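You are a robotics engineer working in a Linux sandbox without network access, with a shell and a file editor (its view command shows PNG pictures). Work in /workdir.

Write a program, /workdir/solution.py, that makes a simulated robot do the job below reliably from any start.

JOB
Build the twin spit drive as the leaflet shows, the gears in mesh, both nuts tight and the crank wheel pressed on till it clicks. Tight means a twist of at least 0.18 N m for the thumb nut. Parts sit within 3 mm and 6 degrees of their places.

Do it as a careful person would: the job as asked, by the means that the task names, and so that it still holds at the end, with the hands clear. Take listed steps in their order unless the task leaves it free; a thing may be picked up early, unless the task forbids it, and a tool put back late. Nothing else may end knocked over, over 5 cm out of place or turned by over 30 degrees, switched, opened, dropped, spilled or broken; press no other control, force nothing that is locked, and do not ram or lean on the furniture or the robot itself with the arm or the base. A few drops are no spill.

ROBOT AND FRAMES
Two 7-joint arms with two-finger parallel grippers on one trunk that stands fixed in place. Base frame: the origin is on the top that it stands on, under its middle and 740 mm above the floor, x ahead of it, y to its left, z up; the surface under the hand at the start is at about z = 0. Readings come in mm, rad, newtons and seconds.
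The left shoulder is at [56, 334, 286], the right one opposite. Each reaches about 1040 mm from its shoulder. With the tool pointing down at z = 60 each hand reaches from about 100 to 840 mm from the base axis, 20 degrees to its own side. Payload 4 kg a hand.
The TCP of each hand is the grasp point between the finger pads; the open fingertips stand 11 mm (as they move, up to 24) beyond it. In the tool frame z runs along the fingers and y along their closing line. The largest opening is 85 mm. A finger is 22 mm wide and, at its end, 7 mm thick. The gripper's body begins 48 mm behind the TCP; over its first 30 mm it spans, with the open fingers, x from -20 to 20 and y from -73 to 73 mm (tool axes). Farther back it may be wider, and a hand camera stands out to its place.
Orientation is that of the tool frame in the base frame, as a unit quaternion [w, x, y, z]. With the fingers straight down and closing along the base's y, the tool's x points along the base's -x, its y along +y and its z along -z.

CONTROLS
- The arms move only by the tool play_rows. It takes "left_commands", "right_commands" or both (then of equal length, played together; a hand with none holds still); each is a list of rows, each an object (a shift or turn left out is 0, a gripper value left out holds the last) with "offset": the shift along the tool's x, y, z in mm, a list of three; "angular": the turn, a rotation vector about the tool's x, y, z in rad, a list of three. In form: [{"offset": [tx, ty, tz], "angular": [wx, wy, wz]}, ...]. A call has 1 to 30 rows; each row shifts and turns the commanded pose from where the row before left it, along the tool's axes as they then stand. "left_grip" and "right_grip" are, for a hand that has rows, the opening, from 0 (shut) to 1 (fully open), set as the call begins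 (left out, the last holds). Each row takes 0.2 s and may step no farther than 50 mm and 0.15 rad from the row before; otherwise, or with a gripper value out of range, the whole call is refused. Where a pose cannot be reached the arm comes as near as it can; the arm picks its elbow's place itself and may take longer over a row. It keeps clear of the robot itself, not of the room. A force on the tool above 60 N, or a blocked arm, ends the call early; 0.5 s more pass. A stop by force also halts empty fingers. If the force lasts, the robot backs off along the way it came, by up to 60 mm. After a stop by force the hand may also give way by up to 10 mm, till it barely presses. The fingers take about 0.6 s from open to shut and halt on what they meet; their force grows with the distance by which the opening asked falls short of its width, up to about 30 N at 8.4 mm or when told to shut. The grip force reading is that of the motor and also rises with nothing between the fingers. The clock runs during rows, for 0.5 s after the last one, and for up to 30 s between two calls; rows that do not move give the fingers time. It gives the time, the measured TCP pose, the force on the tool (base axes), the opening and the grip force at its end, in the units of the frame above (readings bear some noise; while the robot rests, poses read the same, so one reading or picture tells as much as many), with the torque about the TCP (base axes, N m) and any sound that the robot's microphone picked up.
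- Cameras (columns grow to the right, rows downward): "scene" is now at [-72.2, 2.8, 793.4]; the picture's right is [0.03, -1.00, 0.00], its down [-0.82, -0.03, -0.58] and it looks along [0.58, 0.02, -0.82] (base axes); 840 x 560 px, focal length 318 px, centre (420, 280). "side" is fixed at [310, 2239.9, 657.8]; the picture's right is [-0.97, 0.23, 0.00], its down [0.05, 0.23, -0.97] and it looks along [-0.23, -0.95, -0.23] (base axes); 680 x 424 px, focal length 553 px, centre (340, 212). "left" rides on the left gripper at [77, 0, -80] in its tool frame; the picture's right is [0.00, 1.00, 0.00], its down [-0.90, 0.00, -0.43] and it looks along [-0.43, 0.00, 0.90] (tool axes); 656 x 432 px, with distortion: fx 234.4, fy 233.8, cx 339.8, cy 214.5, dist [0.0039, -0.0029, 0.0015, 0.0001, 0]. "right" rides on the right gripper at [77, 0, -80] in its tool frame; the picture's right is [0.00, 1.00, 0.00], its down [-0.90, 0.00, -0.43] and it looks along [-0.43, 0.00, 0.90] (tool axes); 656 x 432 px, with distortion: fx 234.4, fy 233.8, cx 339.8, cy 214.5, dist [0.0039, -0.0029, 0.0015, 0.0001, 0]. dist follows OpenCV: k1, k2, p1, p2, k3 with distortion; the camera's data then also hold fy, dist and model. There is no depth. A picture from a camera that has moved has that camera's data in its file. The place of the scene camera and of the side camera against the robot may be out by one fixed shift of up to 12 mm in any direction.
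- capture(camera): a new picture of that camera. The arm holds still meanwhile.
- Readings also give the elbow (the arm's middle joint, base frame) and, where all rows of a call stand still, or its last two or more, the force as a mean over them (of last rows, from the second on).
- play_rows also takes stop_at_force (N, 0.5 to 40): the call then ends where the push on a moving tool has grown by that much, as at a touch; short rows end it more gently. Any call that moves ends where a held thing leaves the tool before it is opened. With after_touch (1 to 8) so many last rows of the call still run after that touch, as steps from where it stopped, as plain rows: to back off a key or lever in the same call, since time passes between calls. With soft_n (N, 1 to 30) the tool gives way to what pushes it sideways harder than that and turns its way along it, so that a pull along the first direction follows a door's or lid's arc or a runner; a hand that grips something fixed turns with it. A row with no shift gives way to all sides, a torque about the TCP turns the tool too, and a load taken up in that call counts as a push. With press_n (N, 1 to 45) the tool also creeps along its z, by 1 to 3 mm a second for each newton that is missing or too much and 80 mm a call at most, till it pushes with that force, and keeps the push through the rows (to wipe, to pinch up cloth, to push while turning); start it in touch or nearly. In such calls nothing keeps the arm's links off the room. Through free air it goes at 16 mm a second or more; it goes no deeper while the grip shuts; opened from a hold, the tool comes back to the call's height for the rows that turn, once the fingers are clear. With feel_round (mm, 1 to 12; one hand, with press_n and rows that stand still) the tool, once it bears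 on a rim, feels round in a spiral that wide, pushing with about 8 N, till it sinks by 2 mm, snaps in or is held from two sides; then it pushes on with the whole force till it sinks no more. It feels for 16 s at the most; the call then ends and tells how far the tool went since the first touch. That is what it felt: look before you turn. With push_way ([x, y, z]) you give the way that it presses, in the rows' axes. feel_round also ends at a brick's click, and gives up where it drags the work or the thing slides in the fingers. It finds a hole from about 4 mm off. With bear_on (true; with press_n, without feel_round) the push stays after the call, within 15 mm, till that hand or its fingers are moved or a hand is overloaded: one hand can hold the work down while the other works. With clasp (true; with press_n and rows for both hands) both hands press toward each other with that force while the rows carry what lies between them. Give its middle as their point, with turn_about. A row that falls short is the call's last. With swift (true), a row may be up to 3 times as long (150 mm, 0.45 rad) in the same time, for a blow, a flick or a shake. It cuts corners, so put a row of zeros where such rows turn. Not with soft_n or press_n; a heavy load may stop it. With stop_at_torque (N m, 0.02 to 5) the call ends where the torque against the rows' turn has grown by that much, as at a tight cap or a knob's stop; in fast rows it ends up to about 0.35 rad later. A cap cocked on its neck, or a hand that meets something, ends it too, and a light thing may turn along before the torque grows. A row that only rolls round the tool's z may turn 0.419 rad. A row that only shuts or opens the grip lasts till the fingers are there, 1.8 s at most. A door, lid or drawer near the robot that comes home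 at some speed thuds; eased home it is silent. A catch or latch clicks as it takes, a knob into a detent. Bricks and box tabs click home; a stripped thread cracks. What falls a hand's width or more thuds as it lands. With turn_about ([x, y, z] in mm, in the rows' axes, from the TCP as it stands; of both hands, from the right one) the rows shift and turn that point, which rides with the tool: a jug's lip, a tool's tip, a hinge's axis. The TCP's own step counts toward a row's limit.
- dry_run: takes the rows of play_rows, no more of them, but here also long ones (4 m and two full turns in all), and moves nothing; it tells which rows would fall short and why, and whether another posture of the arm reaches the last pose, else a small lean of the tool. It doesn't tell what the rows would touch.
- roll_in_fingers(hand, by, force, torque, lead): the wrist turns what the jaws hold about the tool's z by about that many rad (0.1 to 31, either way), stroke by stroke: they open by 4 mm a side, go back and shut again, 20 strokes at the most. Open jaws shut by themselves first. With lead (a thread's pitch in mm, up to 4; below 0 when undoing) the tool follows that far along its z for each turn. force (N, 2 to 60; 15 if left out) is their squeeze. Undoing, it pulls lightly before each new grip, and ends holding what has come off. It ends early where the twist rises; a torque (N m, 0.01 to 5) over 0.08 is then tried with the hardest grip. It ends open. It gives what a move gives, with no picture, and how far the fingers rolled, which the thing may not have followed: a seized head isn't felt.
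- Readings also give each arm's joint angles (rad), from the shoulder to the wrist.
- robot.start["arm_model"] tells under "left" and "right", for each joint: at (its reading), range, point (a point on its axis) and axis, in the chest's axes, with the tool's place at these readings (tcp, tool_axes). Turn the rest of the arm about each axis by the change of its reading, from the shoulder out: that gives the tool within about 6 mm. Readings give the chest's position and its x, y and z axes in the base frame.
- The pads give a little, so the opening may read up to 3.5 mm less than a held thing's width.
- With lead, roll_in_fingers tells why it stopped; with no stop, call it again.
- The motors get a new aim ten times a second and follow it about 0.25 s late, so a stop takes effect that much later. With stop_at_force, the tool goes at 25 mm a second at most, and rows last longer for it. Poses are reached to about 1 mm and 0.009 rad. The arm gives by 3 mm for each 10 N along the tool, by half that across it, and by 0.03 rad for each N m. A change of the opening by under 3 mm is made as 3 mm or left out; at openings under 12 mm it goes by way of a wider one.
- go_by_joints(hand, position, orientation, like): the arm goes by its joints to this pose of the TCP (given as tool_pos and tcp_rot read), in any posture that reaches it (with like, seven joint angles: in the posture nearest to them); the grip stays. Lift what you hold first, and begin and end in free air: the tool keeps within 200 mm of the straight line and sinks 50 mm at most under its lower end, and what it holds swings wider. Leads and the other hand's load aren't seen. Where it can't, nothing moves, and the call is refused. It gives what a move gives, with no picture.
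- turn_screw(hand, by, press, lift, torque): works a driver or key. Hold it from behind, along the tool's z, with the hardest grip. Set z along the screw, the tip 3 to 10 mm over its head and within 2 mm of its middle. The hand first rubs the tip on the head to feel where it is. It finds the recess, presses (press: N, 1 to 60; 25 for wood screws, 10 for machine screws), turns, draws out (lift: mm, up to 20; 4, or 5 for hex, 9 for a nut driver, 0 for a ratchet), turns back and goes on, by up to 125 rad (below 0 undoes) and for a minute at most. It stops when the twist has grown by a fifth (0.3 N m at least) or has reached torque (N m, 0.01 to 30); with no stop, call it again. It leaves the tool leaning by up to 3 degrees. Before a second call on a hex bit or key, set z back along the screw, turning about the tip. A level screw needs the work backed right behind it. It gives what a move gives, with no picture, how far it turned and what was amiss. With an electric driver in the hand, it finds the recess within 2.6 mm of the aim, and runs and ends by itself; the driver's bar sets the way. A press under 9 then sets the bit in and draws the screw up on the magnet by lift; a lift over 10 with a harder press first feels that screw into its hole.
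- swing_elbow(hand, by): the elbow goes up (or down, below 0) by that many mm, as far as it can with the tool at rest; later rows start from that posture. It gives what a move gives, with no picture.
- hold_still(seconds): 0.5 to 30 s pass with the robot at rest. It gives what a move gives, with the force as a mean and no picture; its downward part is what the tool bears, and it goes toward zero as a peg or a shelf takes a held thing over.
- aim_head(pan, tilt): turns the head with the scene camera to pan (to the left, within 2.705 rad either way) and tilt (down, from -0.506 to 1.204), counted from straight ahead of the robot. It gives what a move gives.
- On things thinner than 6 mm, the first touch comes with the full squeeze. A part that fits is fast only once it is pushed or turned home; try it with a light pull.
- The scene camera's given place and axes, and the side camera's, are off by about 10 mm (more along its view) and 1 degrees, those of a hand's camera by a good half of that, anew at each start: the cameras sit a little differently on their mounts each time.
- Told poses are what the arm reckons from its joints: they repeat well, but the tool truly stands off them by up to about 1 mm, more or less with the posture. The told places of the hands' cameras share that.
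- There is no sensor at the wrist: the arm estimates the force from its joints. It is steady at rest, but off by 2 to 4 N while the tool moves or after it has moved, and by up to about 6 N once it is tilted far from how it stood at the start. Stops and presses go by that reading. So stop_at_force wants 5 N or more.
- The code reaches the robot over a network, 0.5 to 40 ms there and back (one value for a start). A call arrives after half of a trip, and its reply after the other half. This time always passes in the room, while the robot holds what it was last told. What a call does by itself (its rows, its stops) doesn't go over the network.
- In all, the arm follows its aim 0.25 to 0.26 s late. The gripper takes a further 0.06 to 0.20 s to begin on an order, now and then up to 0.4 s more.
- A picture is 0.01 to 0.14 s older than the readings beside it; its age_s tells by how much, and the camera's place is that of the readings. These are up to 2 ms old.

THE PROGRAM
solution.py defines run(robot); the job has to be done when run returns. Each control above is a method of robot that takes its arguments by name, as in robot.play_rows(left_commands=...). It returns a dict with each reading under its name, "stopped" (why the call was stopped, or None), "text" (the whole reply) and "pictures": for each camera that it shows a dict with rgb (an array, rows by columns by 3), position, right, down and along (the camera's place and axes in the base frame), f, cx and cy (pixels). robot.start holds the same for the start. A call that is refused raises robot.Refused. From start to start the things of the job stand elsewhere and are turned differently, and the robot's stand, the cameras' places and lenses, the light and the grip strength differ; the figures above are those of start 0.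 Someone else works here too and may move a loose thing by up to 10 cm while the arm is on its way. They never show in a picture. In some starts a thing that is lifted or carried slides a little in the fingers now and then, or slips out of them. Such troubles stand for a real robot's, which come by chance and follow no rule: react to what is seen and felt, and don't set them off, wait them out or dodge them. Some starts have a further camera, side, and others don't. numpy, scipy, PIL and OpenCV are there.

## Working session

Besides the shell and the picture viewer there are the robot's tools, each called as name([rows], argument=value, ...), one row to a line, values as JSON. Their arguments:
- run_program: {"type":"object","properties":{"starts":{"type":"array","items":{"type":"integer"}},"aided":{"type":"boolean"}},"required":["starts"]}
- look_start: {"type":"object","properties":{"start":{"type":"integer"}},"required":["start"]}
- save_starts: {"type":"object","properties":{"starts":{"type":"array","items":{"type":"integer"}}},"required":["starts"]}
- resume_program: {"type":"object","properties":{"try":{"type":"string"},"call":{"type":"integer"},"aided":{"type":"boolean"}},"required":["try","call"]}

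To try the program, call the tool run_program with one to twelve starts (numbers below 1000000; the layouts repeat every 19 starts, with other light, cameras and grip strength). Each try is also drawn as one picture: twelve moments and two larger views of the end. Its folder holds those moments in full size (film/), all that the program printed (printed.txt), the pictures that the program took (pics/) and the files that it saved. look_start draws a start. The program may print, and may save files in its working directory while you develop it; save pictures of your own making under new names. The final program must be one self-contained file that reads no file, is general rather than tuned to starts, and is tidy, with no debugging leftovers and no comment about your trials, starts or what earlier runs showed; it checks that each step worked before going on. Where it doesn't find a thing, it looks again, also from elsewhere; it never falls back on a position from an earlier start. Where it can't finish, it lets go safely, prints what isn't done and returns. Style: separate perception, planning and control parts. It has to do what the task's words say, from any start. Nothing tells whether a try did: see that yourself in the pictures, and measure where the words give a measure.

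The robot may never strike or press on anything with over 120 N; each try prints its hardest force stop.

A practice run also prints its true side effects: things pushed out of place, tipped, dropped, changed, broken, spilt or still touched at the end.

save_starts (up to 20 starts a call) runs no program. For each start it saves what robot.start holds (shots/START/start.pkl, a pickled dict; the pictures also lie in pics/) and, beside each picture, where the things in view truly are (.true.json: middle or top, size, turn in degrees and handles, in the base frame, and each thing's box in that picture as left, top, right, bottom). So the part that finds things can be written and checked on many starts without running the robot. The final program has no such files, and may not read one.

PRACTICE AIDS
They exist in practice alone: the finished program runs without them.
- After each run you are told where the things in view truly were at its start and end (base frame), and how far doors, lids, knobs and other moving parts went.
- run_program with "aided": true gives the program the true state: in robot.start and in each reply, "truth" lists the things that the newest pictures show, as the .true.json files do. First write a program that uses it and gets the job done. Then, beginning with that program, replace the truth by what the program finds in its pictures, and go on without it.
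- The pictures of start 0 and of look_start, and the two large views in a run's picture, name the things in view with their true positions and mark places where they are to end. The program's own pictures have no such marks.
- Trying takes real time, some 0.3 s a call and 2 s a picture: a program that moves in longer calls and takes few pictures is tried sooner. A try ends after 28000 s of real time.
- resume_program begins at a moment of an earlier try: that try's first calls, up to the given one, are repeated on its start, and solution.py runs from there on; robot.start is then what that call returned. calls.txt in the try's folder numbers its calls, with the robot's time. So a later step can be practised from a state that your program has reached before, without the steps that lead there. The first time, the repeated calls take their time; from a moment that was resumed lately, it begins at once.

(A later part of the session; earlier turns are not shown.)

```bash
cd /workdir; cat src/21_fit.py src/22_things.py
```

```text
class Prism:
    """A star-shaped outline drawn up from one height to another, or a hole of that shape."""

    def __init__(self, outline, low, high, centre=(0, 0), hole=False, ends="low high", fine=False, square=False):
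        """ends: which rims show as edges. fine: its side lines don't. square: the outline is a rectangle."""
        self.outline = np.array(outline, float)
        self.low, self.high, self.centre = low, high, np.array(centre, float)
        self.hole, self.ends, self.fine, self.square = hole, ends, fine, square
        self.tangents = unit(np.roll(self.outline, -1, 0) - np.roll(self.outline, 1, 0))
        self.normals = self.tangents[:, ::-1] * [1, -1]
        self.angles, self.radii = azimuth(self.outline), norm(self.outline)

    @classmethod
    def round(cls, radius, low, high, lobes=0, depth=0.0, spacing=1.5, **more):
        angles = np.linspace(0, 2 * np.pi, 4 * lobes or int(max(6.3 * radius, 30) / spacing), endpoint=False)
        radii = radius - depth * (1 - np.cos(lobes * angles)) / 2
        return cls(heading(angles)[:, :2] * radii[:, None], low, high, **more)

    @classmethod
    def block(cls, length, width, low, high, spacing=5, **more):
        corners = np.array([[1, -1], [1, 1], [-1, 1], [-1, -1], [1, -1]]) * [length / 2, width / 2]
        sides = [np.linspace(a, b, int(norm(b - a) / spacing) + 1, endpoint=False) for a, b in zip(corners, corners[1:])]
        return cls(np.concatenate(sides), low, high, square=True, **more)

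    def distance(self, points):
        """Signed distance from the box or the cylinder round the prism."""
        flat = points[..., :2] - self.centre
        wide = np.abs(flat) - self.outline.max(0) if self.square else norm(flat)[..., None] - self.radii.max()
        beyond = np.concatenate([wide, np.abs(points[..., 2:] - (self.low + self.high) / 2) - (self.high - self.low) / 2], -1)
        return norm(np.maximum(beyond, 0)) + np.minimum(beyond.max(-1), 0)

    def holds(self, points, slack=0.0):
        inside = self.distance(points) < slack
        if not self.square:
            flat = points[inside][:, :2] - self.centre
            inside[inside] = norm(flat) < np.interp(azimuth(flat), self.angles, self.radii, period=2 * np.pi) + slack
        return inside

    def corners(self):
        flat = self.outline + self.centre
        return np.concatenate([np.column_stack([flat, np.full(len(flat), z)]) for z in (self.low, self.high)])

    def edges(self, eye):
        """Points and directions of the rims and side lines that face an eye."""
        flat = self.outline + self.centre
        facing = ((eye[:2] - flat) * self.normals).sum(1) > 0
        points, tangents = [np.zeros((0, 3))], [np.zeros((0, 3))]
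        for end, z, open_to_eye in (("low", self.low, eye[2] < self.low), ("high", self.high, eye[2] > self.high)):
            keep = (facing & (not self.hole)) | open_to_eye
            if end in self.ends:
                points.append(np.column_stack([flat[keep], np.full(keep.sum(), z)]))
                tangents.append(np.column_stack([self.tangents[keep], np.zeros(keep.sum())]))
        if not self.hole and not self.fine:
            heights = np.arange(self.low + 1.5, self.high - 1, 1.5)
            for i in np.flatnonzero(facing != np.roll(facing, 1)):
                points.append(np.column_stack([np.tile((flat[i] + flat[i - 1]) / 2, (len(heights), 1)), heights]))
                tangents.append(np.tile(Z, (len(heights), 1)))
        return np.concatenate(points), np.concatenate(tangents)


class Shape:
    """A thing made of prisms, in its own frame with z up from its foot."""

    def __init__(self, *prisms):
        self.prisms = prisms
        self.solids, self.holes = [p for p in prisms if not p.hole], [p for p in prisms if p.hole]
        self.corners = np.concatenate([p.corners() for p in self.solids])

    def distance(self, points):
        return np.min([p.distance(points) for p in self.solids], 0)

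    def holds(self, points, slack=0.0):
        inside = np.any([p.holds(points, slack) for p in self.solids], 0)
        for hole in self.holes:
            inside &= ~hole.holds(points, -slack)
        return inside

    def edges(self, eye):
        points, tangents = (np.concatenate(a) for a in zip(*(p.edges(eye) for p in self.prisms)))
        sight = points[:, None] + unit(eye - points)[:, None] * np.geomspace(1.5, 70, 18)[:, None]
        free = ~self.holds(sight, -0.3).any(1)
        return points[free], tangents[free]


class Wires:
    """Straight edges that are always in view."""

    def __init__(self, segments):
        lines = [np.linspace(a, b, int(norm(b - a)) + 1) for a, b in np.array(segments, float)]
        self.points = np.concatenate(lines)
        self.tangents = np.concatenate([np.tile(unit(line[1] - line[0]), (len(line), 1)) for line in lines])

    def edges(self, _eye):
        return self.points, self.tangents


@dataclass
class Matches:
    """Points of a shape, with the edges that one view shows near them."""
    view: View
    points: np.ndarray
    pixels: np.ndarray
    normals: np.ndarray
    weights: np.ndarray

    def misses(self, pose, camera=None):
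        return ((self.view.project(pose(self.points), camera) - self.pixels) * self.normals).sum(1)


def drawn_edges(view, shape, pose):
    """The points of a shape's edges that a view should show, with their pixels and the ways along and across."""
    points, tangents = shape.edges(pose.local(view.pose.p))
    keep = view.shows(pose(points))
    points, tangents = points[keep], tangents[keep]
    pixels = view.project(pose(points))
    along = unit(view.project(pose(points + 0.2 * tangents)) - pixels)
    return points, pixels, along, along[:, ::-1] * [1, -1]


def match_edges(view, shape, pose, reach):
    """Searches across each visible edge of the shape, up to reach pixels, for an edge in the picture."""
    points, pixels, along, normals = drawn_edges(view, shape, pose)
    steps = np.arange(-reach - 0.5, reach + 0.6, 0.5)
    line = pixels[:, None] + steps[:, None] * normals[:, None]
    dx, dy = (sample(slope, line, cv2.INTER_CUBIC) for slope in view.slopes)
    across, lengthwise = (norm(dx * d[:, :1, None] + dy * d[:, 1:, None]) for d in (normals, along))
    strength = np.maximum(across - lengthwise, 0)[:, 1:-1]
    peak = (across[:, 1:-1] >= across[:, 2:]) & (across[:, 1:-1] > across[:, :-2])
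    best = np.argmax(peak * np.sqrt(strength) * np.exp(-(steps[1:-1] / reach) ** 2), 1)
    rows = np.arange(len(points))
    before, at, after = (across[rows, best + k] for k in range(3))
    offset = steps[best + 1] + 0.25 * (before - after) / np.minimum(before - 2 * at + after, -1e-6)
    strength = (peak * strength)[rows, best]
    weights = strength ** 2 / (strength ** 2 + 4.0 ** 2)
    return Matches(view, points, pixels + np.clip(offset, -reach, reach)[:, None] * normals, normals, weights)


def descend(residuals, start, weights, tolerance, prior, rounds=3):
    """Robust Gauss-Newton steps; prior gives residuals that are never discounted."""
    x = np.array(start, float)
    for _ in range(rounds):
        r, p = residuals(x), prior(x)
        tries = x + 1e-4 * np.eye(len(x))
        J = np.column_stack([residuals(t) - r for t in tries]) / 1e-4
        K = np.column_stack([prior(t) - p for t in tries]) / 1e-4
        w = weights / (1 + (r / tolerance) ** 2) ** 2
        H = J.T @ (J * w[:, None]) + K.T @ K + 1e-6 * np.eye(len(x))
        x -= np.linalg.solve(H, J.T @ (w * r) + K.T @ p)
    return x


def agreement(matches, pose, tolerance=1.0):
    """The share of a shape's visible edges that the pictures bear out."""
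    values = [m.weights * np.exp(-(m.misses(pose) / tolerance) ** 2) for m in matches]
    return float(np.concatenate(values).sum() / max(sum(map(len, values)), 25))


def fit_shape(views, shape, pose, give, reaches=(3, 3, 2, 2), about=None):
    """Moves a shape onto its edges in the views. give: how far it may shift along and turn about the axes
    of a frame, which is its own unless one is given. Returns the pose and its agreement."""
    about, give = (about or pose).rigid(), np.array(give, float)
    free, within = np.eye(6)[give > 0], (about.inverse() @ pose).rigid()
    step = np.zeros(len(free))
    for reach in reaches:
        matches = [match_edges(v, shape, pose, reach) for v in views]

        def misses(x):
            moved = about.nudged(x @ free) @ within
            return np.concatenate([m.misses(moved) for m in matches])

        step = descend(misses, step, np.concatenate([m.weights for m in matches]), 0.6 * reach,
                       lambda x: x / give[give > 0], rounds=2)
        pose = about.nudged(step @ free) @ within
    return pose, agreement(matches, pose)


# ======================================================================================
# Perception: the things of the job
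# ======================================================================================

PLATE_TOP, PIN_TOP, STUD_TOP, SHAFT_TOP, BOARD_TOP = 15.0, 36.6, 60.0, 65.0, 10.0
DRIVE_PIN = (0.0, -4.0)
SPIT_PINS = ((78.6, -4.0), (-78.6, -4.0))
IDLER_PINS = ((39.3, 20.0), (-39.3, 20.0))
STUDS = ((124.0, -4.0), (-124.0, -4.0))


def toothed_disc(count, root, tip):
    flank = np.column_stack([np.linspace(root + 0.6, tip - 0.3, 4), [2.2, 2.15, 1.7, 0.7]])
    gap = root * heading(2 * np.pi / count * np.array([0.4, 0.6]))[:, :2]
    tooth = np.concatenate([flank * [1, -1], [[tip, 0]], flank[::-1], gap])
    outline = [tooth @ turn(Z * 2 * np.pi * k / count)[:2, :2].T for k in range(count)]
    return Prism(np.concatenate(outline), 0.5, 9.3, fine=True)


def bore(radius, height, centre=(0, 0)):
    return Prism.round(radius, 0, height, centre=centre, hole=True)


def post(radius, low, high, centre):
    """A small upright of which only the top shows clearly."""
    return Prism.round(radius, low, high, centre=centre, ends="high", fine=True)


def unseen(prism):
    prism.ends, prism.fine = "", True
    return prism


@dataclass(frozen=True)
class Waist:
    """A stretch of a part's axis at which the fingers can take it, and how wide the part is there."""
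    width: float
    low: float
    high: float


@dataclass(eq=False)
class Kind:
    """A kind of thing: its shape, its look, and how the fingers take it."""
    name: str
    shape: Shape
    colours: dict = field(default_factory=dict)     # what each colour within its outline counts for
    count: int = 1
    period: float = 0.0                             # the turn after which it looks the same; 0 if it is round
    waists: tuple = ()                              # it is held by the first to be fitted
    grip_levels: tuple = ()                         # how far down the fingertips may then reach, best first
    reversible: bool = False                        # whether it is the same upside down

    @property
    def width(self):
        return self.waists[0].width

    @property
    def height(self):
        return self.shape.corners[:, 2].max()

    @property
    def radius(self):
        return norm(self.shape.corners[:, :2]).max()

    @property
    def flip(self):
        return Pose(Z * self.height, turn(X * np.pi))

    @property
    def teeth(self):
        return round(2 * np.pi / self.period) if 0 < self.period < 1 else 0

    def rough(self):
        """Its shape without teeth and knobs, which is the same all round."""
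        return Shape(*[Prism.round(p.radii.mean(), p.low, p.high, hole=p.hole, ends=p.ends, fine=p.fine, spacing=3)
                       for p in self.shape.prisms if not p.centre.any()])

    @property
    def body(self):
        """The middle of its widest piece."""
        return Z * (self.shape.solids[0].low + self.shape.solids[0].high) / 2

    def suits(self, view):
        """How well each pixel of a view suits its colours."""
        return np.minimum(sum(share * view.colours[name] for name, share in self.colours.items()), 1)


PLATE_OUTLINE = Shape(Prism.block(289.0, 103.6, 6.0, 13.2, fine=True))
PLATE = Kind("plate", Shape(
    *PLATE_OUTLINE.prisms, unseen(Prism.block(285, 99.6, 0, PLATE_TOP - 0.5)),
    post(9.0, 13, 14.8, DRIVE_PIN),
    *[post(2.35, 13, PIN_TOP, pin) for pin in (DRIVE_PIN, *SPIT_PINS, *IDLER_PINS)],
    *[unseen(Prism.round(4.0, 13, PIN_TOP - 4, centre=pin)) for pin in (DRIVE_PIN, *SPIT_PINS, *IDLER_PINS)],
    *[post(3.0, 13, STUD_TOP, stud) for stud in STUDS],
    *[unseen(Prism.round(4.0, 13, STUD_TOP - 1.5, centre=stud)) for stud in STUDS],
    *[post(3.2, 13, 15.0, (x, y)) for x in (-134.3, 134.3) for y in (-42, 42)]))
GEAR_BOARD = Kind("gear board", Shape(
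    Prism.block(262, 190, 0, 8.8, fine=True, ends="high"), unseen(Prism.block(259, 187, 0, BOARD_TOP)),
    *[post(2.6, 8, 18, peg) for peg in ((-45.5, 49), (45.5, 49), (-92, -50), (0, -50), (92, -50))]))
BRIDGE_BOARD = Kind("bridge board", Shape(
    Prism.block(270, 190, 0, 8.8, fine=True, ends="high"), unseen(Prism.block(267, 187, 0, BOARD_TOP)),
    *[post(2.6, 8, 18, peg) for peg in ((-87.3, -5), (-33.3, -5), (-87.3, -56.7), (-33.3, -56.7), (45, -34.3))],
    *[Prism.block(10, 56, 8, 20, spacing=3, centre=(x, 58), fine=True, ends="high") for x in (-101, 101)]))

RED = {"red": 1}
GOLD = {"yellow": 1, "wood": 0.7}
BRASS = {"yellow": 1, "wood": 0.7, "white": 0.5}
DARK = {"black": 1, "white": 0.5}
PALE = {"white": 1, "wood": 0.8}
DRIVE_GEAR = Kind("drive gear", Shape(
    toothed_disc(16, 23.7, 30.6), Prism.round(11, 9.3, 36.2), Prism.round(5, 36.2, 46.5, ends=""),
    post(3.4, 46, 49.6, (0, 0))),
    RED, 1, np.pi / 8, (Waist(22.0, 9.3, 36), Waist(60.6, 0, 9.3)), (13, 18, 23))
SPIT_GEAR = Kind("spit gear", Shape(
    toothed_disc(16, 23.7, 30.8), Prism.round(11, 9.3, 39.2), bore(4.25, 40.7)),
    PALE, 2, np.pi / 8, (Waist(22.0, 9.3, 39), Waist(61.0, 0, 9.3)), (13, 18, 23))
IDLER = Kind("idler gear", Shape(
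    toothed_disc(10, 13.3, 20.3), Prism.round(8.4, 9.3, 22.7), bore(4.25, 24.2)),
    GOLD, 2, np.pi / 5, (Waist(17.2, 9.3, 23), Waist(39.8, 0, 9.3)), (11.8, 14))
SLEEVE = Kind("spacer sleeve", Shape(Prism.round(8.85, 0, 25), bore(5.3, 25)),
              DARK, 2, 0.0, (Waist(18.0, 0, 25),), (7, 11, 3), True)
BRIDGE = Kind("bearing bridge", Shape(
    Prism.block(276.6, 42.3, 0, 8, fine=True, ends="high"),
    *[bore(11.85, 8, (x, 0)) for x in (-78.6, 0, 78.6)], *[bore(4.67, 8, (x, 0)) for x in (-124, 124)]),
    PALE, 1, np.pi, (Waist(42.3, 0, 8),), (-4, -1.5, 1.8), True)
NUT = Kind("thumb nut", Shape(Prism.round(13.7, 4, 14), Prism.round(7.5, 0, 4, ends="low"), bore(4.05, 14)),
           BRASS, 2, 0.0, (Waist(27.6, 4, 14),), (4, 2.5, 6))
CRANK = Kind("crank wheel", Shape(
    Prism.round(25.8, 0, 12.3, lobes=14, depth=1.3, fine=True), bore(5.0, 12.3),
    Prism.round(5.8, 12.3, 32.5, centre=(17, 0))),
    DARK, 1, 2 * np.pi, (Waist(51.9, 0, 12.3),), (2.5, 4.5))
BOARD_PARTS = {GEAR_BOARD: (DRIVE_GEAR, SPIT_GEAR, IDLER), BRIDGE_BOARD: (BRIDGE, CRANK, NUT, SLEEVE)}

LEAFLET_SHEET = np.array([[-210, -96.5, 0], [210, -96.5, 0], [210, 56.5, 265], [-210, 56.5, 265]])


def pad_edges(opening, outline_only):
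    """The edges of both finger pads that the hand's camera sees, in the tool frame."""
    edges = [((11, 6.95, -12), (11, 6.95, -4)), ((-10.35, 0, -34), (-10.35, 0, -6)),
             ((-6, 0, 0), (6, 0, 0)), ((10.5, 1.5, -2.1), (10.5, 6, -2.1))]
    if not outline_only:
        edges += [((11, 1.92, -35), (11, 1.92, -5)), ((11, 2, -37), (11, 6, -37)), ((-8, 0, -37.4), (8, 0, -37.4))]
    edges = np.array(edges) + [0, opening / 2, fingertip(opening)]
    return Wires(np.concatenate([edges, edges * [1, -1, 1]]))


@dataclass(eq=False)
class Thing:
    kind: Kind
    pose: Pose
    fitted: bool = False

    @property
    def centre(self):
        return self.pose(self.kind.body)

    @property
    def corners(self):
        return self.pose(self.kind.shape.corners)

    @property
    def solids(self):
        return [self.pose(prism.corners()) for prism in self.kind.shape.solids]

    def distance(self, points):
        return self.kind.shape.distance(self.pose.local(points))

    def righted(self):
        """The part as it stands after falling back onto its foot, unless it leans too far for that."""
        pivot, R = self.corners[self.corners[:, 2].argmin()], turn_onto(self.pose.axis, Z)
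        pose = Pose(pivot + R @ (self.pose.p - pivot), R @ self.pose.R).at_height(pivot[2])
        return Thing(self.kind, pose if self.pose.tilt < 1.1 else self.pose)


def leaflet_distance(pose, points):
    """A lower bound of the distance from the leaflet and its stand."""
    x, y, z = np.moveaxis(pose.local(points), -1, 0)
    front = np.max([0.5 * z - 0.866 * (y + 96.5), z - 265, 0.989 * (y - 96.5) + 0.149 * z,
                    0.707 * (z + y - 321.5), 0.87 * (z - 265) - 0.5 * (y - 56.5)], 0)
    return np.where(front > 0, np.hypot(front, np.maximum(np.abs(x) - 210, 0)), np.maximum(front, np.abs(x) - 210))
```

```bash
cd /workdir; cat src/23_overview.py; sed -n 1,200p src/30_table.py
```

```text
# ======================================================================================
# Perception: the lay of the table, and the hand cameras' true places
# ======================================================================================

WHOLE_TABLE = box_corners((-250, -850, 0), (1150, 850, 0))


class TopMap:
    """A grid on a level plane, onto which pictures are laid."""

    def __init__(self, low, high, cell, z):
        self.cell = cell
        xs, ys = (np.arange(a, b, cell) for a, b in zip(low, high))
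        self.points = np.stack(np.meshgrid(xs, ys, [z], indexing="ij"), -1)[:, :, 0].astype(float)

    def within(self, points):
        """1 for each cell inside the outline of the points."""
        cells = np.round((points - self.points[0, 0])[:, 1::-1] / self.cell).astype(np.int32)
        return cv2.fillConvexPoly(np.zeros(self.points.shape[:2], np.uint8), cv2.convexHull(cells), 1)

    def blend(self, views, paint):
        """The mean of paint(view) over the views, trusting the nearer ones more; 0 where none looks."""
        total, trust = np.zeros(self.points.shape[:2], np.float32), 1e-3
        for view in views:
            pixels = view.project(self.points)
            weight = sample(view.clear, pixels, cv2.INTER_NEAREST) * (400 / norm(self.points - view.pose.p)) ** 3
            total, trust = total + weight * sample(paint(view), pixels), trust + weight
        return (total / trust).astype(np.float32)

    def rectangles(self, inside, outside, size, count):
        """The best places of a rectangle by the mean of one map within it and of another just round it."""
        reach = int(np.hypot(*size) / 2 / self.cell) + 8
        offsets = np.stack(np.meshgrid(*[np.arange(-reach, reach + 1) * self.cell] * 2, indexing="ij"), -1)
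        yaws, scores = np.radians(np.arange(0, 180, 4)), []
        for yaw in yaws:
            beyond = (np.abs(offsets @ turn(Z * yaw)[:2, :2]) - np.array(size) / 2).max(-1)
            parts = zip((inside, outside), (beyond < 0, (beyond > 0) & (beyond < 22)), (0.7, 0.3))
            scores.append(sum(cv2.filter2D(layer, -1, (share * mask / mask.sum()).astype(np.float32),
                                           borderType=cv2.BORDER_CONSTANT) for layer, mask, share in parts))
        best, turned, found = np.max(scores, 0), np.argmax(scores, 0), []
        for _ in range(count):
            at = np.unravel_index(best.argmax(), best.shape)
            found.append((Pose(self.points[at] * [1, 1, 0], turn(Z * yaws[turned[at]])), float(best[at])))
            best[norm(self.points - self.points[at]) < 200] = -1
        return found


def table_map(z):
    return TopMap(WHOLE_TABLE.min(0)[:2], WHOLE_TABLE.max(0)[:2], 5, z)


def spot_plate(views):
    """The rough place of the green plate, up to half a turn, or None."""
    grid = table_map(13)
    green, wood, white = (grid.blend(views, lambda v: v.colours[name]) for name in ("green", "wood", "white"))
    pose, score = grid.rectangles(green - wood, wood - green - white, (289, 104), 1)[0]
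    return pose if score > 0.45 else None


def spot_boards(views):
    """The rough places of the blue boards, up to half a turn."""
    grid = table_map(9)
    blue, wood = (grid.blend(views, lambda v: v.colours[name]) for name in ("blue", "wood"))
    return [pose for pose, score in grid.rectangles(blue - wood, wood - blue, (266, 190), 2) if score > 0.3]


def spot_leaflet(views, plate):
    """The leaflet's place by where paper shows and where it ends, or None."""
    across, up = (a.ravel() for a in np.meshgrid(np.linspace(-0.07, 1.07, 25), np.linspace(-0.12, 1.0, 15)))
    corner, right, _, top = LEAFLET_SHEET
    points = corner + across[:, None] * (right - corner) + up[:, None] * (top - corner)
    on_sheet = (across > 0) & (across < 1) & (up > 0)
    points[:, 2] = np.abs(points[:, 2]) * (up > 0)
    layers = []
    for view in views:
        c = view.colours
        paper = cv2.GaussianBlur(c["white"] - np.maximum(c["wood"], c["blue"]), (0, 0), 2) * view.clear
        layers.append((view, np.minimum(paper, 0.5 * np.abs(paper)).astype(np.float32)))

    def score(places):
        x, y, yaw = (a[:, None] for a in places.T)
        flat = np.stack([x + np.cos(yaw) * points[:, 0] - np.sin(yaw) * points[:, 1],
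                         y + np.sin(yaw) * points[:, 0] + np.cos(yaw) * points[:, 1], 0 * x + points[:, 2]], -1)
        values = sum(sample(paper, view.project(flat)) * min(1, 600 / norm(view.pose.p - plate.p)) ** 2
                     for view, paper in layers)
        return values[:, on_sheet].sum(1) - 0.5 * values[:, ~on_sheet].sum(1)

    bearing, far, skew = (a.ravel() for a in np.meshgrid(
        np.radians(np.arange(0, 360, 8)), np.arange(180, 480, 40), np.radians(np.arange(-60, 61, 12))))
    places = np.column_stack([(plate.p + far[:, None] * heading(bearing))[:, :2], bearing - np.pi / 2 + skew])
    steps = np.stack(np.meshgrid(*[[-1, 0, 1]] * 3), -1).reshape(-1, 3)
    for size in (20, 20, 10, 10, 5, 5, 2.5, 2.5):
        best = places[np.argsort(-score(places))[:4]]
        places = np.unique((best[:, None] + steps * [size, size, size / 200]).reshape(-1, 3), axis=0)
    scores = score(places)
    x, y, yaw = places[scores.argmax()]
    return Pose([x, y, 0], turn(Z * yaw)) if scores.max() > 0.2 * on_sheet.sum() else None


def better_half_turn(views, shape, pose, give, **more):
    return max((fit_shape(views, shape, pose.spun(a), give, **more) for a in (0, np.pi)), key=lambda fit: fit[1])


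def read_board(views, pose):
    """Which board lies near a rough place, and how, by its outline and its pegs."""
    pose = min(spot_boards(views) + [pose.shifted(60 * Z)], key=lambda spot: norm(spot.p - pose.p)).at_height(0)
    fits = []
    for kind in BOARD_PARTS:
        outline, pegs = Shape(kind.shape.prisms[0]), Shape(*kind.shape.prisms[2:7])
        placed_at, _ = fit_shape([v.tinted("blue") for v in views], outline, pose, [20, 20, 0, 0, 0, 0.2], (14, 8, 4))
        placed_at, _ = fit_shape(views, outline, placed_at, [2, 2, 0, 0, 0, 0.02], (3, 2))
        for way in (placed_at, placed_at.spun(np.pi)):
            fits.append((agreement([match_edges(v, pegs, way, 2) for v in views], way, 1.5), Thing(kind, way)))
    return max(fits, key=lambda fit: fit[0])[1]


def calibrate(views, plate):
    """Finds how a hand's camera truly sits from its views of the bare plate and of its own open fingers,
    from one guess after another till one is borne out well. Returns the plate's pose and the agreement."""
    lens, fits = views[0].lens, []
    for guess in sorted(grid_points((0, 8, -8), (0, 8, -8), (0, 12, -12)), key=norm):
        fits.append(fit_lens(views, plate, np.r_[guess, 0, 0, 0]))
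        if fits[-1][0] > 0.62:
            break
    score, plate, lens.error = max(fits, key=lambda fit: fit[0])
    return plate, score


def fit_lens(views, plate, guess):
    """Fits a camera's error and the plate's pose together, first to patches of colour and then to edges."""
    lens, spread = views[0].lens, np.array([30, 30, 0.2, 10, 10, 15, 0.02, 0.02, 0.02])
    lens.calibrated, lens.error = False, guess
    bare = [v.without_fingers() for v in views]
    stages = [([v.tinted("green") for v in views], PLATE_OUTLINE, [v.tinted("black") for v in bare], (28, 18, 12, 7, 4)),
              (views, PLATE.shape, bare, (3, 2, 2, 2))]
    for plate_views, shape, pad_views, reaches in stages:
        if shape is PLATE.shape:
            lens.calibrated = True
            plate, _ = better_half_turn(views, shape, plate, [1, 1, 0, 0, 0, 0.01], reaches=(3, 2))
        for reach in reaches:
            matches = [match_edges(v, shape, plate, reach) for v in plate_views]
            pads = [match_edges(twin, pad_edges(v.opening, not lens.calibrated), v.tool, reach)
                    for v, twin in zip(views, pad_views)]

            def misses(x):
                moved = plate.shifted([x[0], x[1], 0]).spun(x[2])
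                return np.concatenate([m.misses(moved, m.view.told.nudged(x[3:])) for m in matches]
                                      + [m.misses(m.view.tool, m.view.told.nudged(x[3:])) for m in pads])

            weights = np.concatenate([m.weights for m in matches + pads])
            x = descend(misses, np.r_[0, 0, 0, lens.error], weights, 0.5 * reach, lambda x: x / spread)
            plate, lens.error = plate.shifted([x[0], x[1], 0]).spun(x[2]), x[3:]
    return min(agreement(matches, plate), agreement(pads[:1], views[0].tool)), plate, lens.error


# ======================================================================================
# Perception: finding and following the loose parts
# ======================================================================================

CLUTTER_TOP = 70.0      # nothing loose on the table but the leaflet stands higher
LIKELY = 0.17           # the least likeness at which a part counts as found
STILL_THERE = 0.1       # the least at which it counts as seen where it is expected


class Heights:
    """How high the things on the table stand, for each square millimetre. Away from them, clutter is assumed."""
    CORNER, SIZE = np.array([-400, -1000]), (1700, 2000)

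    def __init__(self, things, leaflet, work_area):
        self.top, self.grown = np.full(self.SIZE, LEAFLET_SHEET[2, 2], np.float32), {}
        if leaflet is None:
            return
        self.top[:] = CLUTTER_TOP
        steps = [leaflet(box_corners(front - [10, 10, 0], [220, 106, front[2] + 10]))
                 for front in np.linspace(LEAFLET_SHEET[0], LEAFLET_SHEET[3], 28)]
        solids = [work_area * [1, 1, 0]] + steps + [solid for thing in things for solid in thing.solids]
        for corners in sorted(solids, key=lambda c: c[:, 2].max()):
            outline = np.round((corners[:, :2] - self.CORNER)[:, ::-1] * 16).astype(np.int32)
            cv2.fillConvexPoly(self.top, cv2.convexHull(outline), float(corners[:, 2].max()), shift=4)

    def under(self, points, margin):
        """The greatest height within a margin round each point."""
        if margin not in self.grown:
            disc = cv2.getStructuringElement(cv2.MORPH_ELLIPSE, (2 * margin + 1,) * 2)
            self.grown[margin] = cv2.dilate(self.top, disc)
        cells = np.clip(np.round(points[..., :2] - self.CORNER).astype(int), 0, np.array(self.SIZE) - 1)
        return self.grown[margin][cells[..., 0], cells[..., 1]]

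    def room(self, points, margin):
        """How far each set of points stays above the things."""
        return (points[..., 2] - self.under(points, margin)).min(-1)


def leans(*tilts):
    """Rotations that tip the z axis by these many degrees to all sides."""
    return [turn(heading(side) * np.radians(tilt)) for tilt in tilts
            for side in np.linspace(0, 2 * np.pi, 1 + int(25 * np.sin(np.radians(tilt))), endpoint=False)]


def likely_leans(kind, start, tumbled):
    """Groups of the ways in which a part may lean from an upright pose, the likeliest first."""
    if kind is BRIDGE:
        tilts = ((0.2, 0.4) + (0.6, 0.9, 1.2, 1.57) * tumbled, (0.05, 0.1, 0.16) + (0.22, 0.3) * tumbled)
        return [leans(0), [turn(start.R[:, i] * a) for i in (0, 1) for tilt in tilts[i] for a in (tilt, -tilt)]]
    if kind.reversible:
        return [leans(0), leans(90)] + [leans(20, 40, 60, 75)] * tumbled
    return [leans(0), leans(11, 22, 34, 46)] + [leans(60, 75, 90, 105, 120, 135, 150, 165, 180)] * tumbled


def rough_poses(views, tints, kind, poses, shifts):
    """Each pose with the shift at which a part's broad edges and its colour suit the views best; the best first.
    The shifts to choose from are the same for all poses, or given for each."""
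    found, shape = [], kind.rough if kind is CRANK else kind.shape
    for pose, shifts in zip(poses, np.broadcast_to(shifts, (len(poses), *shifts.shape[-2:]))):
        middle, score = pose(kind.body), np.zeros(len(shifts))
        for view, tint in zip(views, tints):
            _, pixels, _, normals = drawn_edges(view, shape, pose)
            pixels, (nx, ny) = pixels[::1 + len(pixels) // 90], normals[::1 + len(pixels) // 90].T
            moves = (view.project(middle + shifts) - view.project(middle))[:, None]
            weights = np.column_stack([nx * nx - 0.5 * ny * ny, 3 * nx * ny, ny * ny - 0.5 * nx * nx])
            score += np.einsum("spc,pc", sample(view.grain, pixels + moves), weights) / max(len(pixels), 30)
            inner = view.project(pose(0.85 * kind.rough.corners[::3] + 0.15 * kind.body))
            score += 0.5 * sample(tint, inner + moves).mean(1)
        found.append((score.max(), pose.shifted(shifts[score.argmax()])))
    return [pose for _, pose in sorted(found, key=lambda entry: -entry[0])]


def best_spin(views, kind, pose):
    """The turn about its own axis at which a part's teeth or its knob suit the views best."""
    spins = np.arange(0, kind.period, min(kind.period / 6, 0.15)) if kind.period and kind is not BRIDGE else [0.0]
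    return max((pose.spun(wrap(spin, kind.period or 1)) for spin in spins),
               key=lambda p: agreement([match_edges(v, kind.shape, p, 3) for v in views], p, 2.0))


def likeness(views, tints, thing):
    """How well the views bear a part out: the agreement of its edges times how its colours fill its outline."""
    inner, outer = [], []
    for view, tint in zip(views, tints):
        body, near, far = (view.cover(thing.solids, round(mm * view.scale(thing.centre))) & view.clear for mm in (0, 2, 6))
        inner.append(tint[body > 0])
        outer.append(tint[far > near])
    inner, outer = (np.concatenate(values).sum() / max(sum(map(len, values)), 1) for values in (inner, outer))
    return agreement([match_edges(v, thing.kind.shape, thing.pose, 2) for v in views], thing.pose) * max(inner - outer, 0)


class Table:
    """What is known to stand on the table."""

    def __init__(self):
        self.plate, self.leaflet, self.boards, self.parts = None, None, [], []
        self.last_known = {}

    @property
    def things(self):
        return [self.plate] * (self.plate is not None) + self.boards + self.parts

    def loose(self, kind):
        return [part for part in self.parts if part.kind is kind and not part.fitted]

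    def on_spot(self, kind, place):
        """The parts of a kind that stand at a place, or over it."""
        return [part for part in self.parts if part.kind is kind and norm((part.pose.p - place)[:2]) < 12]

    def missing(self, kind):
        return kind.count - sum(part.kind is kind for part in self.parts)

    def spot(self, views):
        """Notes the rough places of the plate, the boards and the leaflet. Returns whether all were seen."""
        plate = spot_plate(views)
        self.boards = [Thing(BRIDGE_BOARD, pose) for pose in spot_boards(views)]
        if plate:
            self.plate, self.leaflet = Thing(PLATE, plate), spot_leaflet(views, plate)
        return self.leaflet is not None and len(self.boards) == 2

    def forget(self, part):
        self.parts.remove(part)
        self.last_known[part.kind] = part.centre

    def heights(self, without=None):
        area = [thing.corners[::4] + 100 * heading(a) for thing in self.things for a in np.arange(8) * np.pi / 4]
        return Heights([thing for thing in self.things if thing is not without], self.leaflet,
                       np.concatenate(area + [np.zeros((0, 3))]))

    def floors(self, kind, centre, ignore=None):
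        """The heights of the level faces that a part near there may rest on."""
        tops = [0.0]
        for thing in self.things:
            for prism in thing.kind.shape.solids if thing is not ignore and thing.pose.tilt < 0.05 else ():
                top = thing.pose(Z * prism.high)[2]
                if prism.radii.max() > 15 and prism.distance(thing.pose.local([*centre[:2], top])) < kind.radius:
                    tops.append(top)
        return [top for top in sorted(tops) if not any(0 < other - top < 2.5 for other in tops)]

    def tint(self, view, kind, ignore=None):
        """How much each pixel looks like that kind of part, rather than like what is known to be there."""
        colours = view.colours
        blue, green = (view.cover([t.solids[0] for t in things]) for things in (self.boards, [self.plate]))
        ground = np.where(blue, colours["blue"], np.where(green, colours["green"], view.bare_wood))
        suits = kind.suits(view)
        if ignore is None:
            known = [solid for part in self.parts for solid in part.solids] + [self.leaflet(LEAFLET_SHEET)]
            suits = suits * (1 - view.cover(known, 1))
        return (suits * (1 - ground) * view.clear).astype(np.float32)

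    def misfit(self, part):
        """How far a part would hover over what is known to be there, or be sunk into it."""
        corners = part.corners
        return abs(min([corners[:, 2].min()] + [t.distance(corners).min() for t in self.things if t is not part]))

    def find(self, views, kind, area, tumbled=False):
        """Adds the missing parts of a kind that the views show within the outline of some points, and returns them."""
        known, before = len(self.parts), None
        while self.missing(kind) and len(self.parts) != before:
            tints, ground = [self.tint(view, kind) for view in views], Heights(self.things, self.leaflet, WHOLE_TABLE)
            found = [self._identify(views, tints, ground, kind, start, tumbled)
                     for start in self._spot(views, tints, ground, kind, area)]
            before = len(self.parts)
            for score, part in sorted(found, key=lambda entry: -entry[0]):
                if score > LIKELY and self.missing(kind) and all(o.distance(part.centre) > 4 for o in self.parts):
                    self.parts.append(part)
        return self.parts[known:]

    def review(self, views, area):
        """Looks anew for the loose parts in an area that the views don't bear out. One that isn't found keeps its place."""
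        for part in [part for part in self.parts if not part.fitted]:
            near = [view for view in views if view.shows(part.corners).all() and view.scale(part.centre) > 0.6]
            if near and likeness(near, [self.tint(view, part.kind, part) for view in near], part) < STILL_THERE:
                self.parts.remove(part)
                if not self.find(views, part.kind, area, tumbled=True):
                    self.parts.append(part)

    def _spot(self, views, tints, ground, kind, area):
        """Rough poses of patches with a part's colours and size."""
        paint = dict(zip(views, tints)).get
        grid = TopMap(area.min(0)[:2], area.max(0)[:2], 4 if kind is BRIDGE else 2, 0)
        level = cv2.GaussianBlur(ground.under(grid.points, 0), (0, 0), 5)
        grid.points[..., 2] = level + (20 if kind is BRIDGE else kind.body[2])
        layer = grid.blend(views, paint) * grid.within(area)
        if kind is BRIDGE:
            return [pose for pose, _ in grid.rectangles(layer, -layer, (276, 42), 1)]
        reach = 1.2 * kind.radius + 8
        away = norm(np.stack(np.meshgrid(*[np.arange(-(reach // 2), reach // 2 + 1) * 2] * 2), -1))
        disc, ring = away < 0.85 * kind.radius, (away > reach - 5) & (away < reach)
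        scores, found = cv2.filter2D(layer, -1, (disc / disc.sum() - 0.6 * ring / ring.sum()).astype(np.float32)), []
        while len(found) <= self.missing(kind) and scores.max() > 0.15:
            found.append(Pose(grid.points[np.unravel_index(scores.argmax(), scores.shape)]))
            scores[norm((grid.points - found[-1].p)[..., :2]) < kind.radius + 6] = 0
        return found

    def _identify(self, views, tints, ground, kind, start, tumbled):
        """The part of that kind that suits the views best near a rough pose, with its likeness.
        It is tried on each level face there, and sunk from above onto whatever stands there."""
        views, tints = zip(*[(v, t) for v, t in zip(views, tints) if v.shows(start.p)] or zip(views, tints))
        level = grid_points(*[np.arange(-10, 11, 2)] * 2, 0)
        floors = [level + Z * floor for floor in self.floors(kind, start.p)]
```

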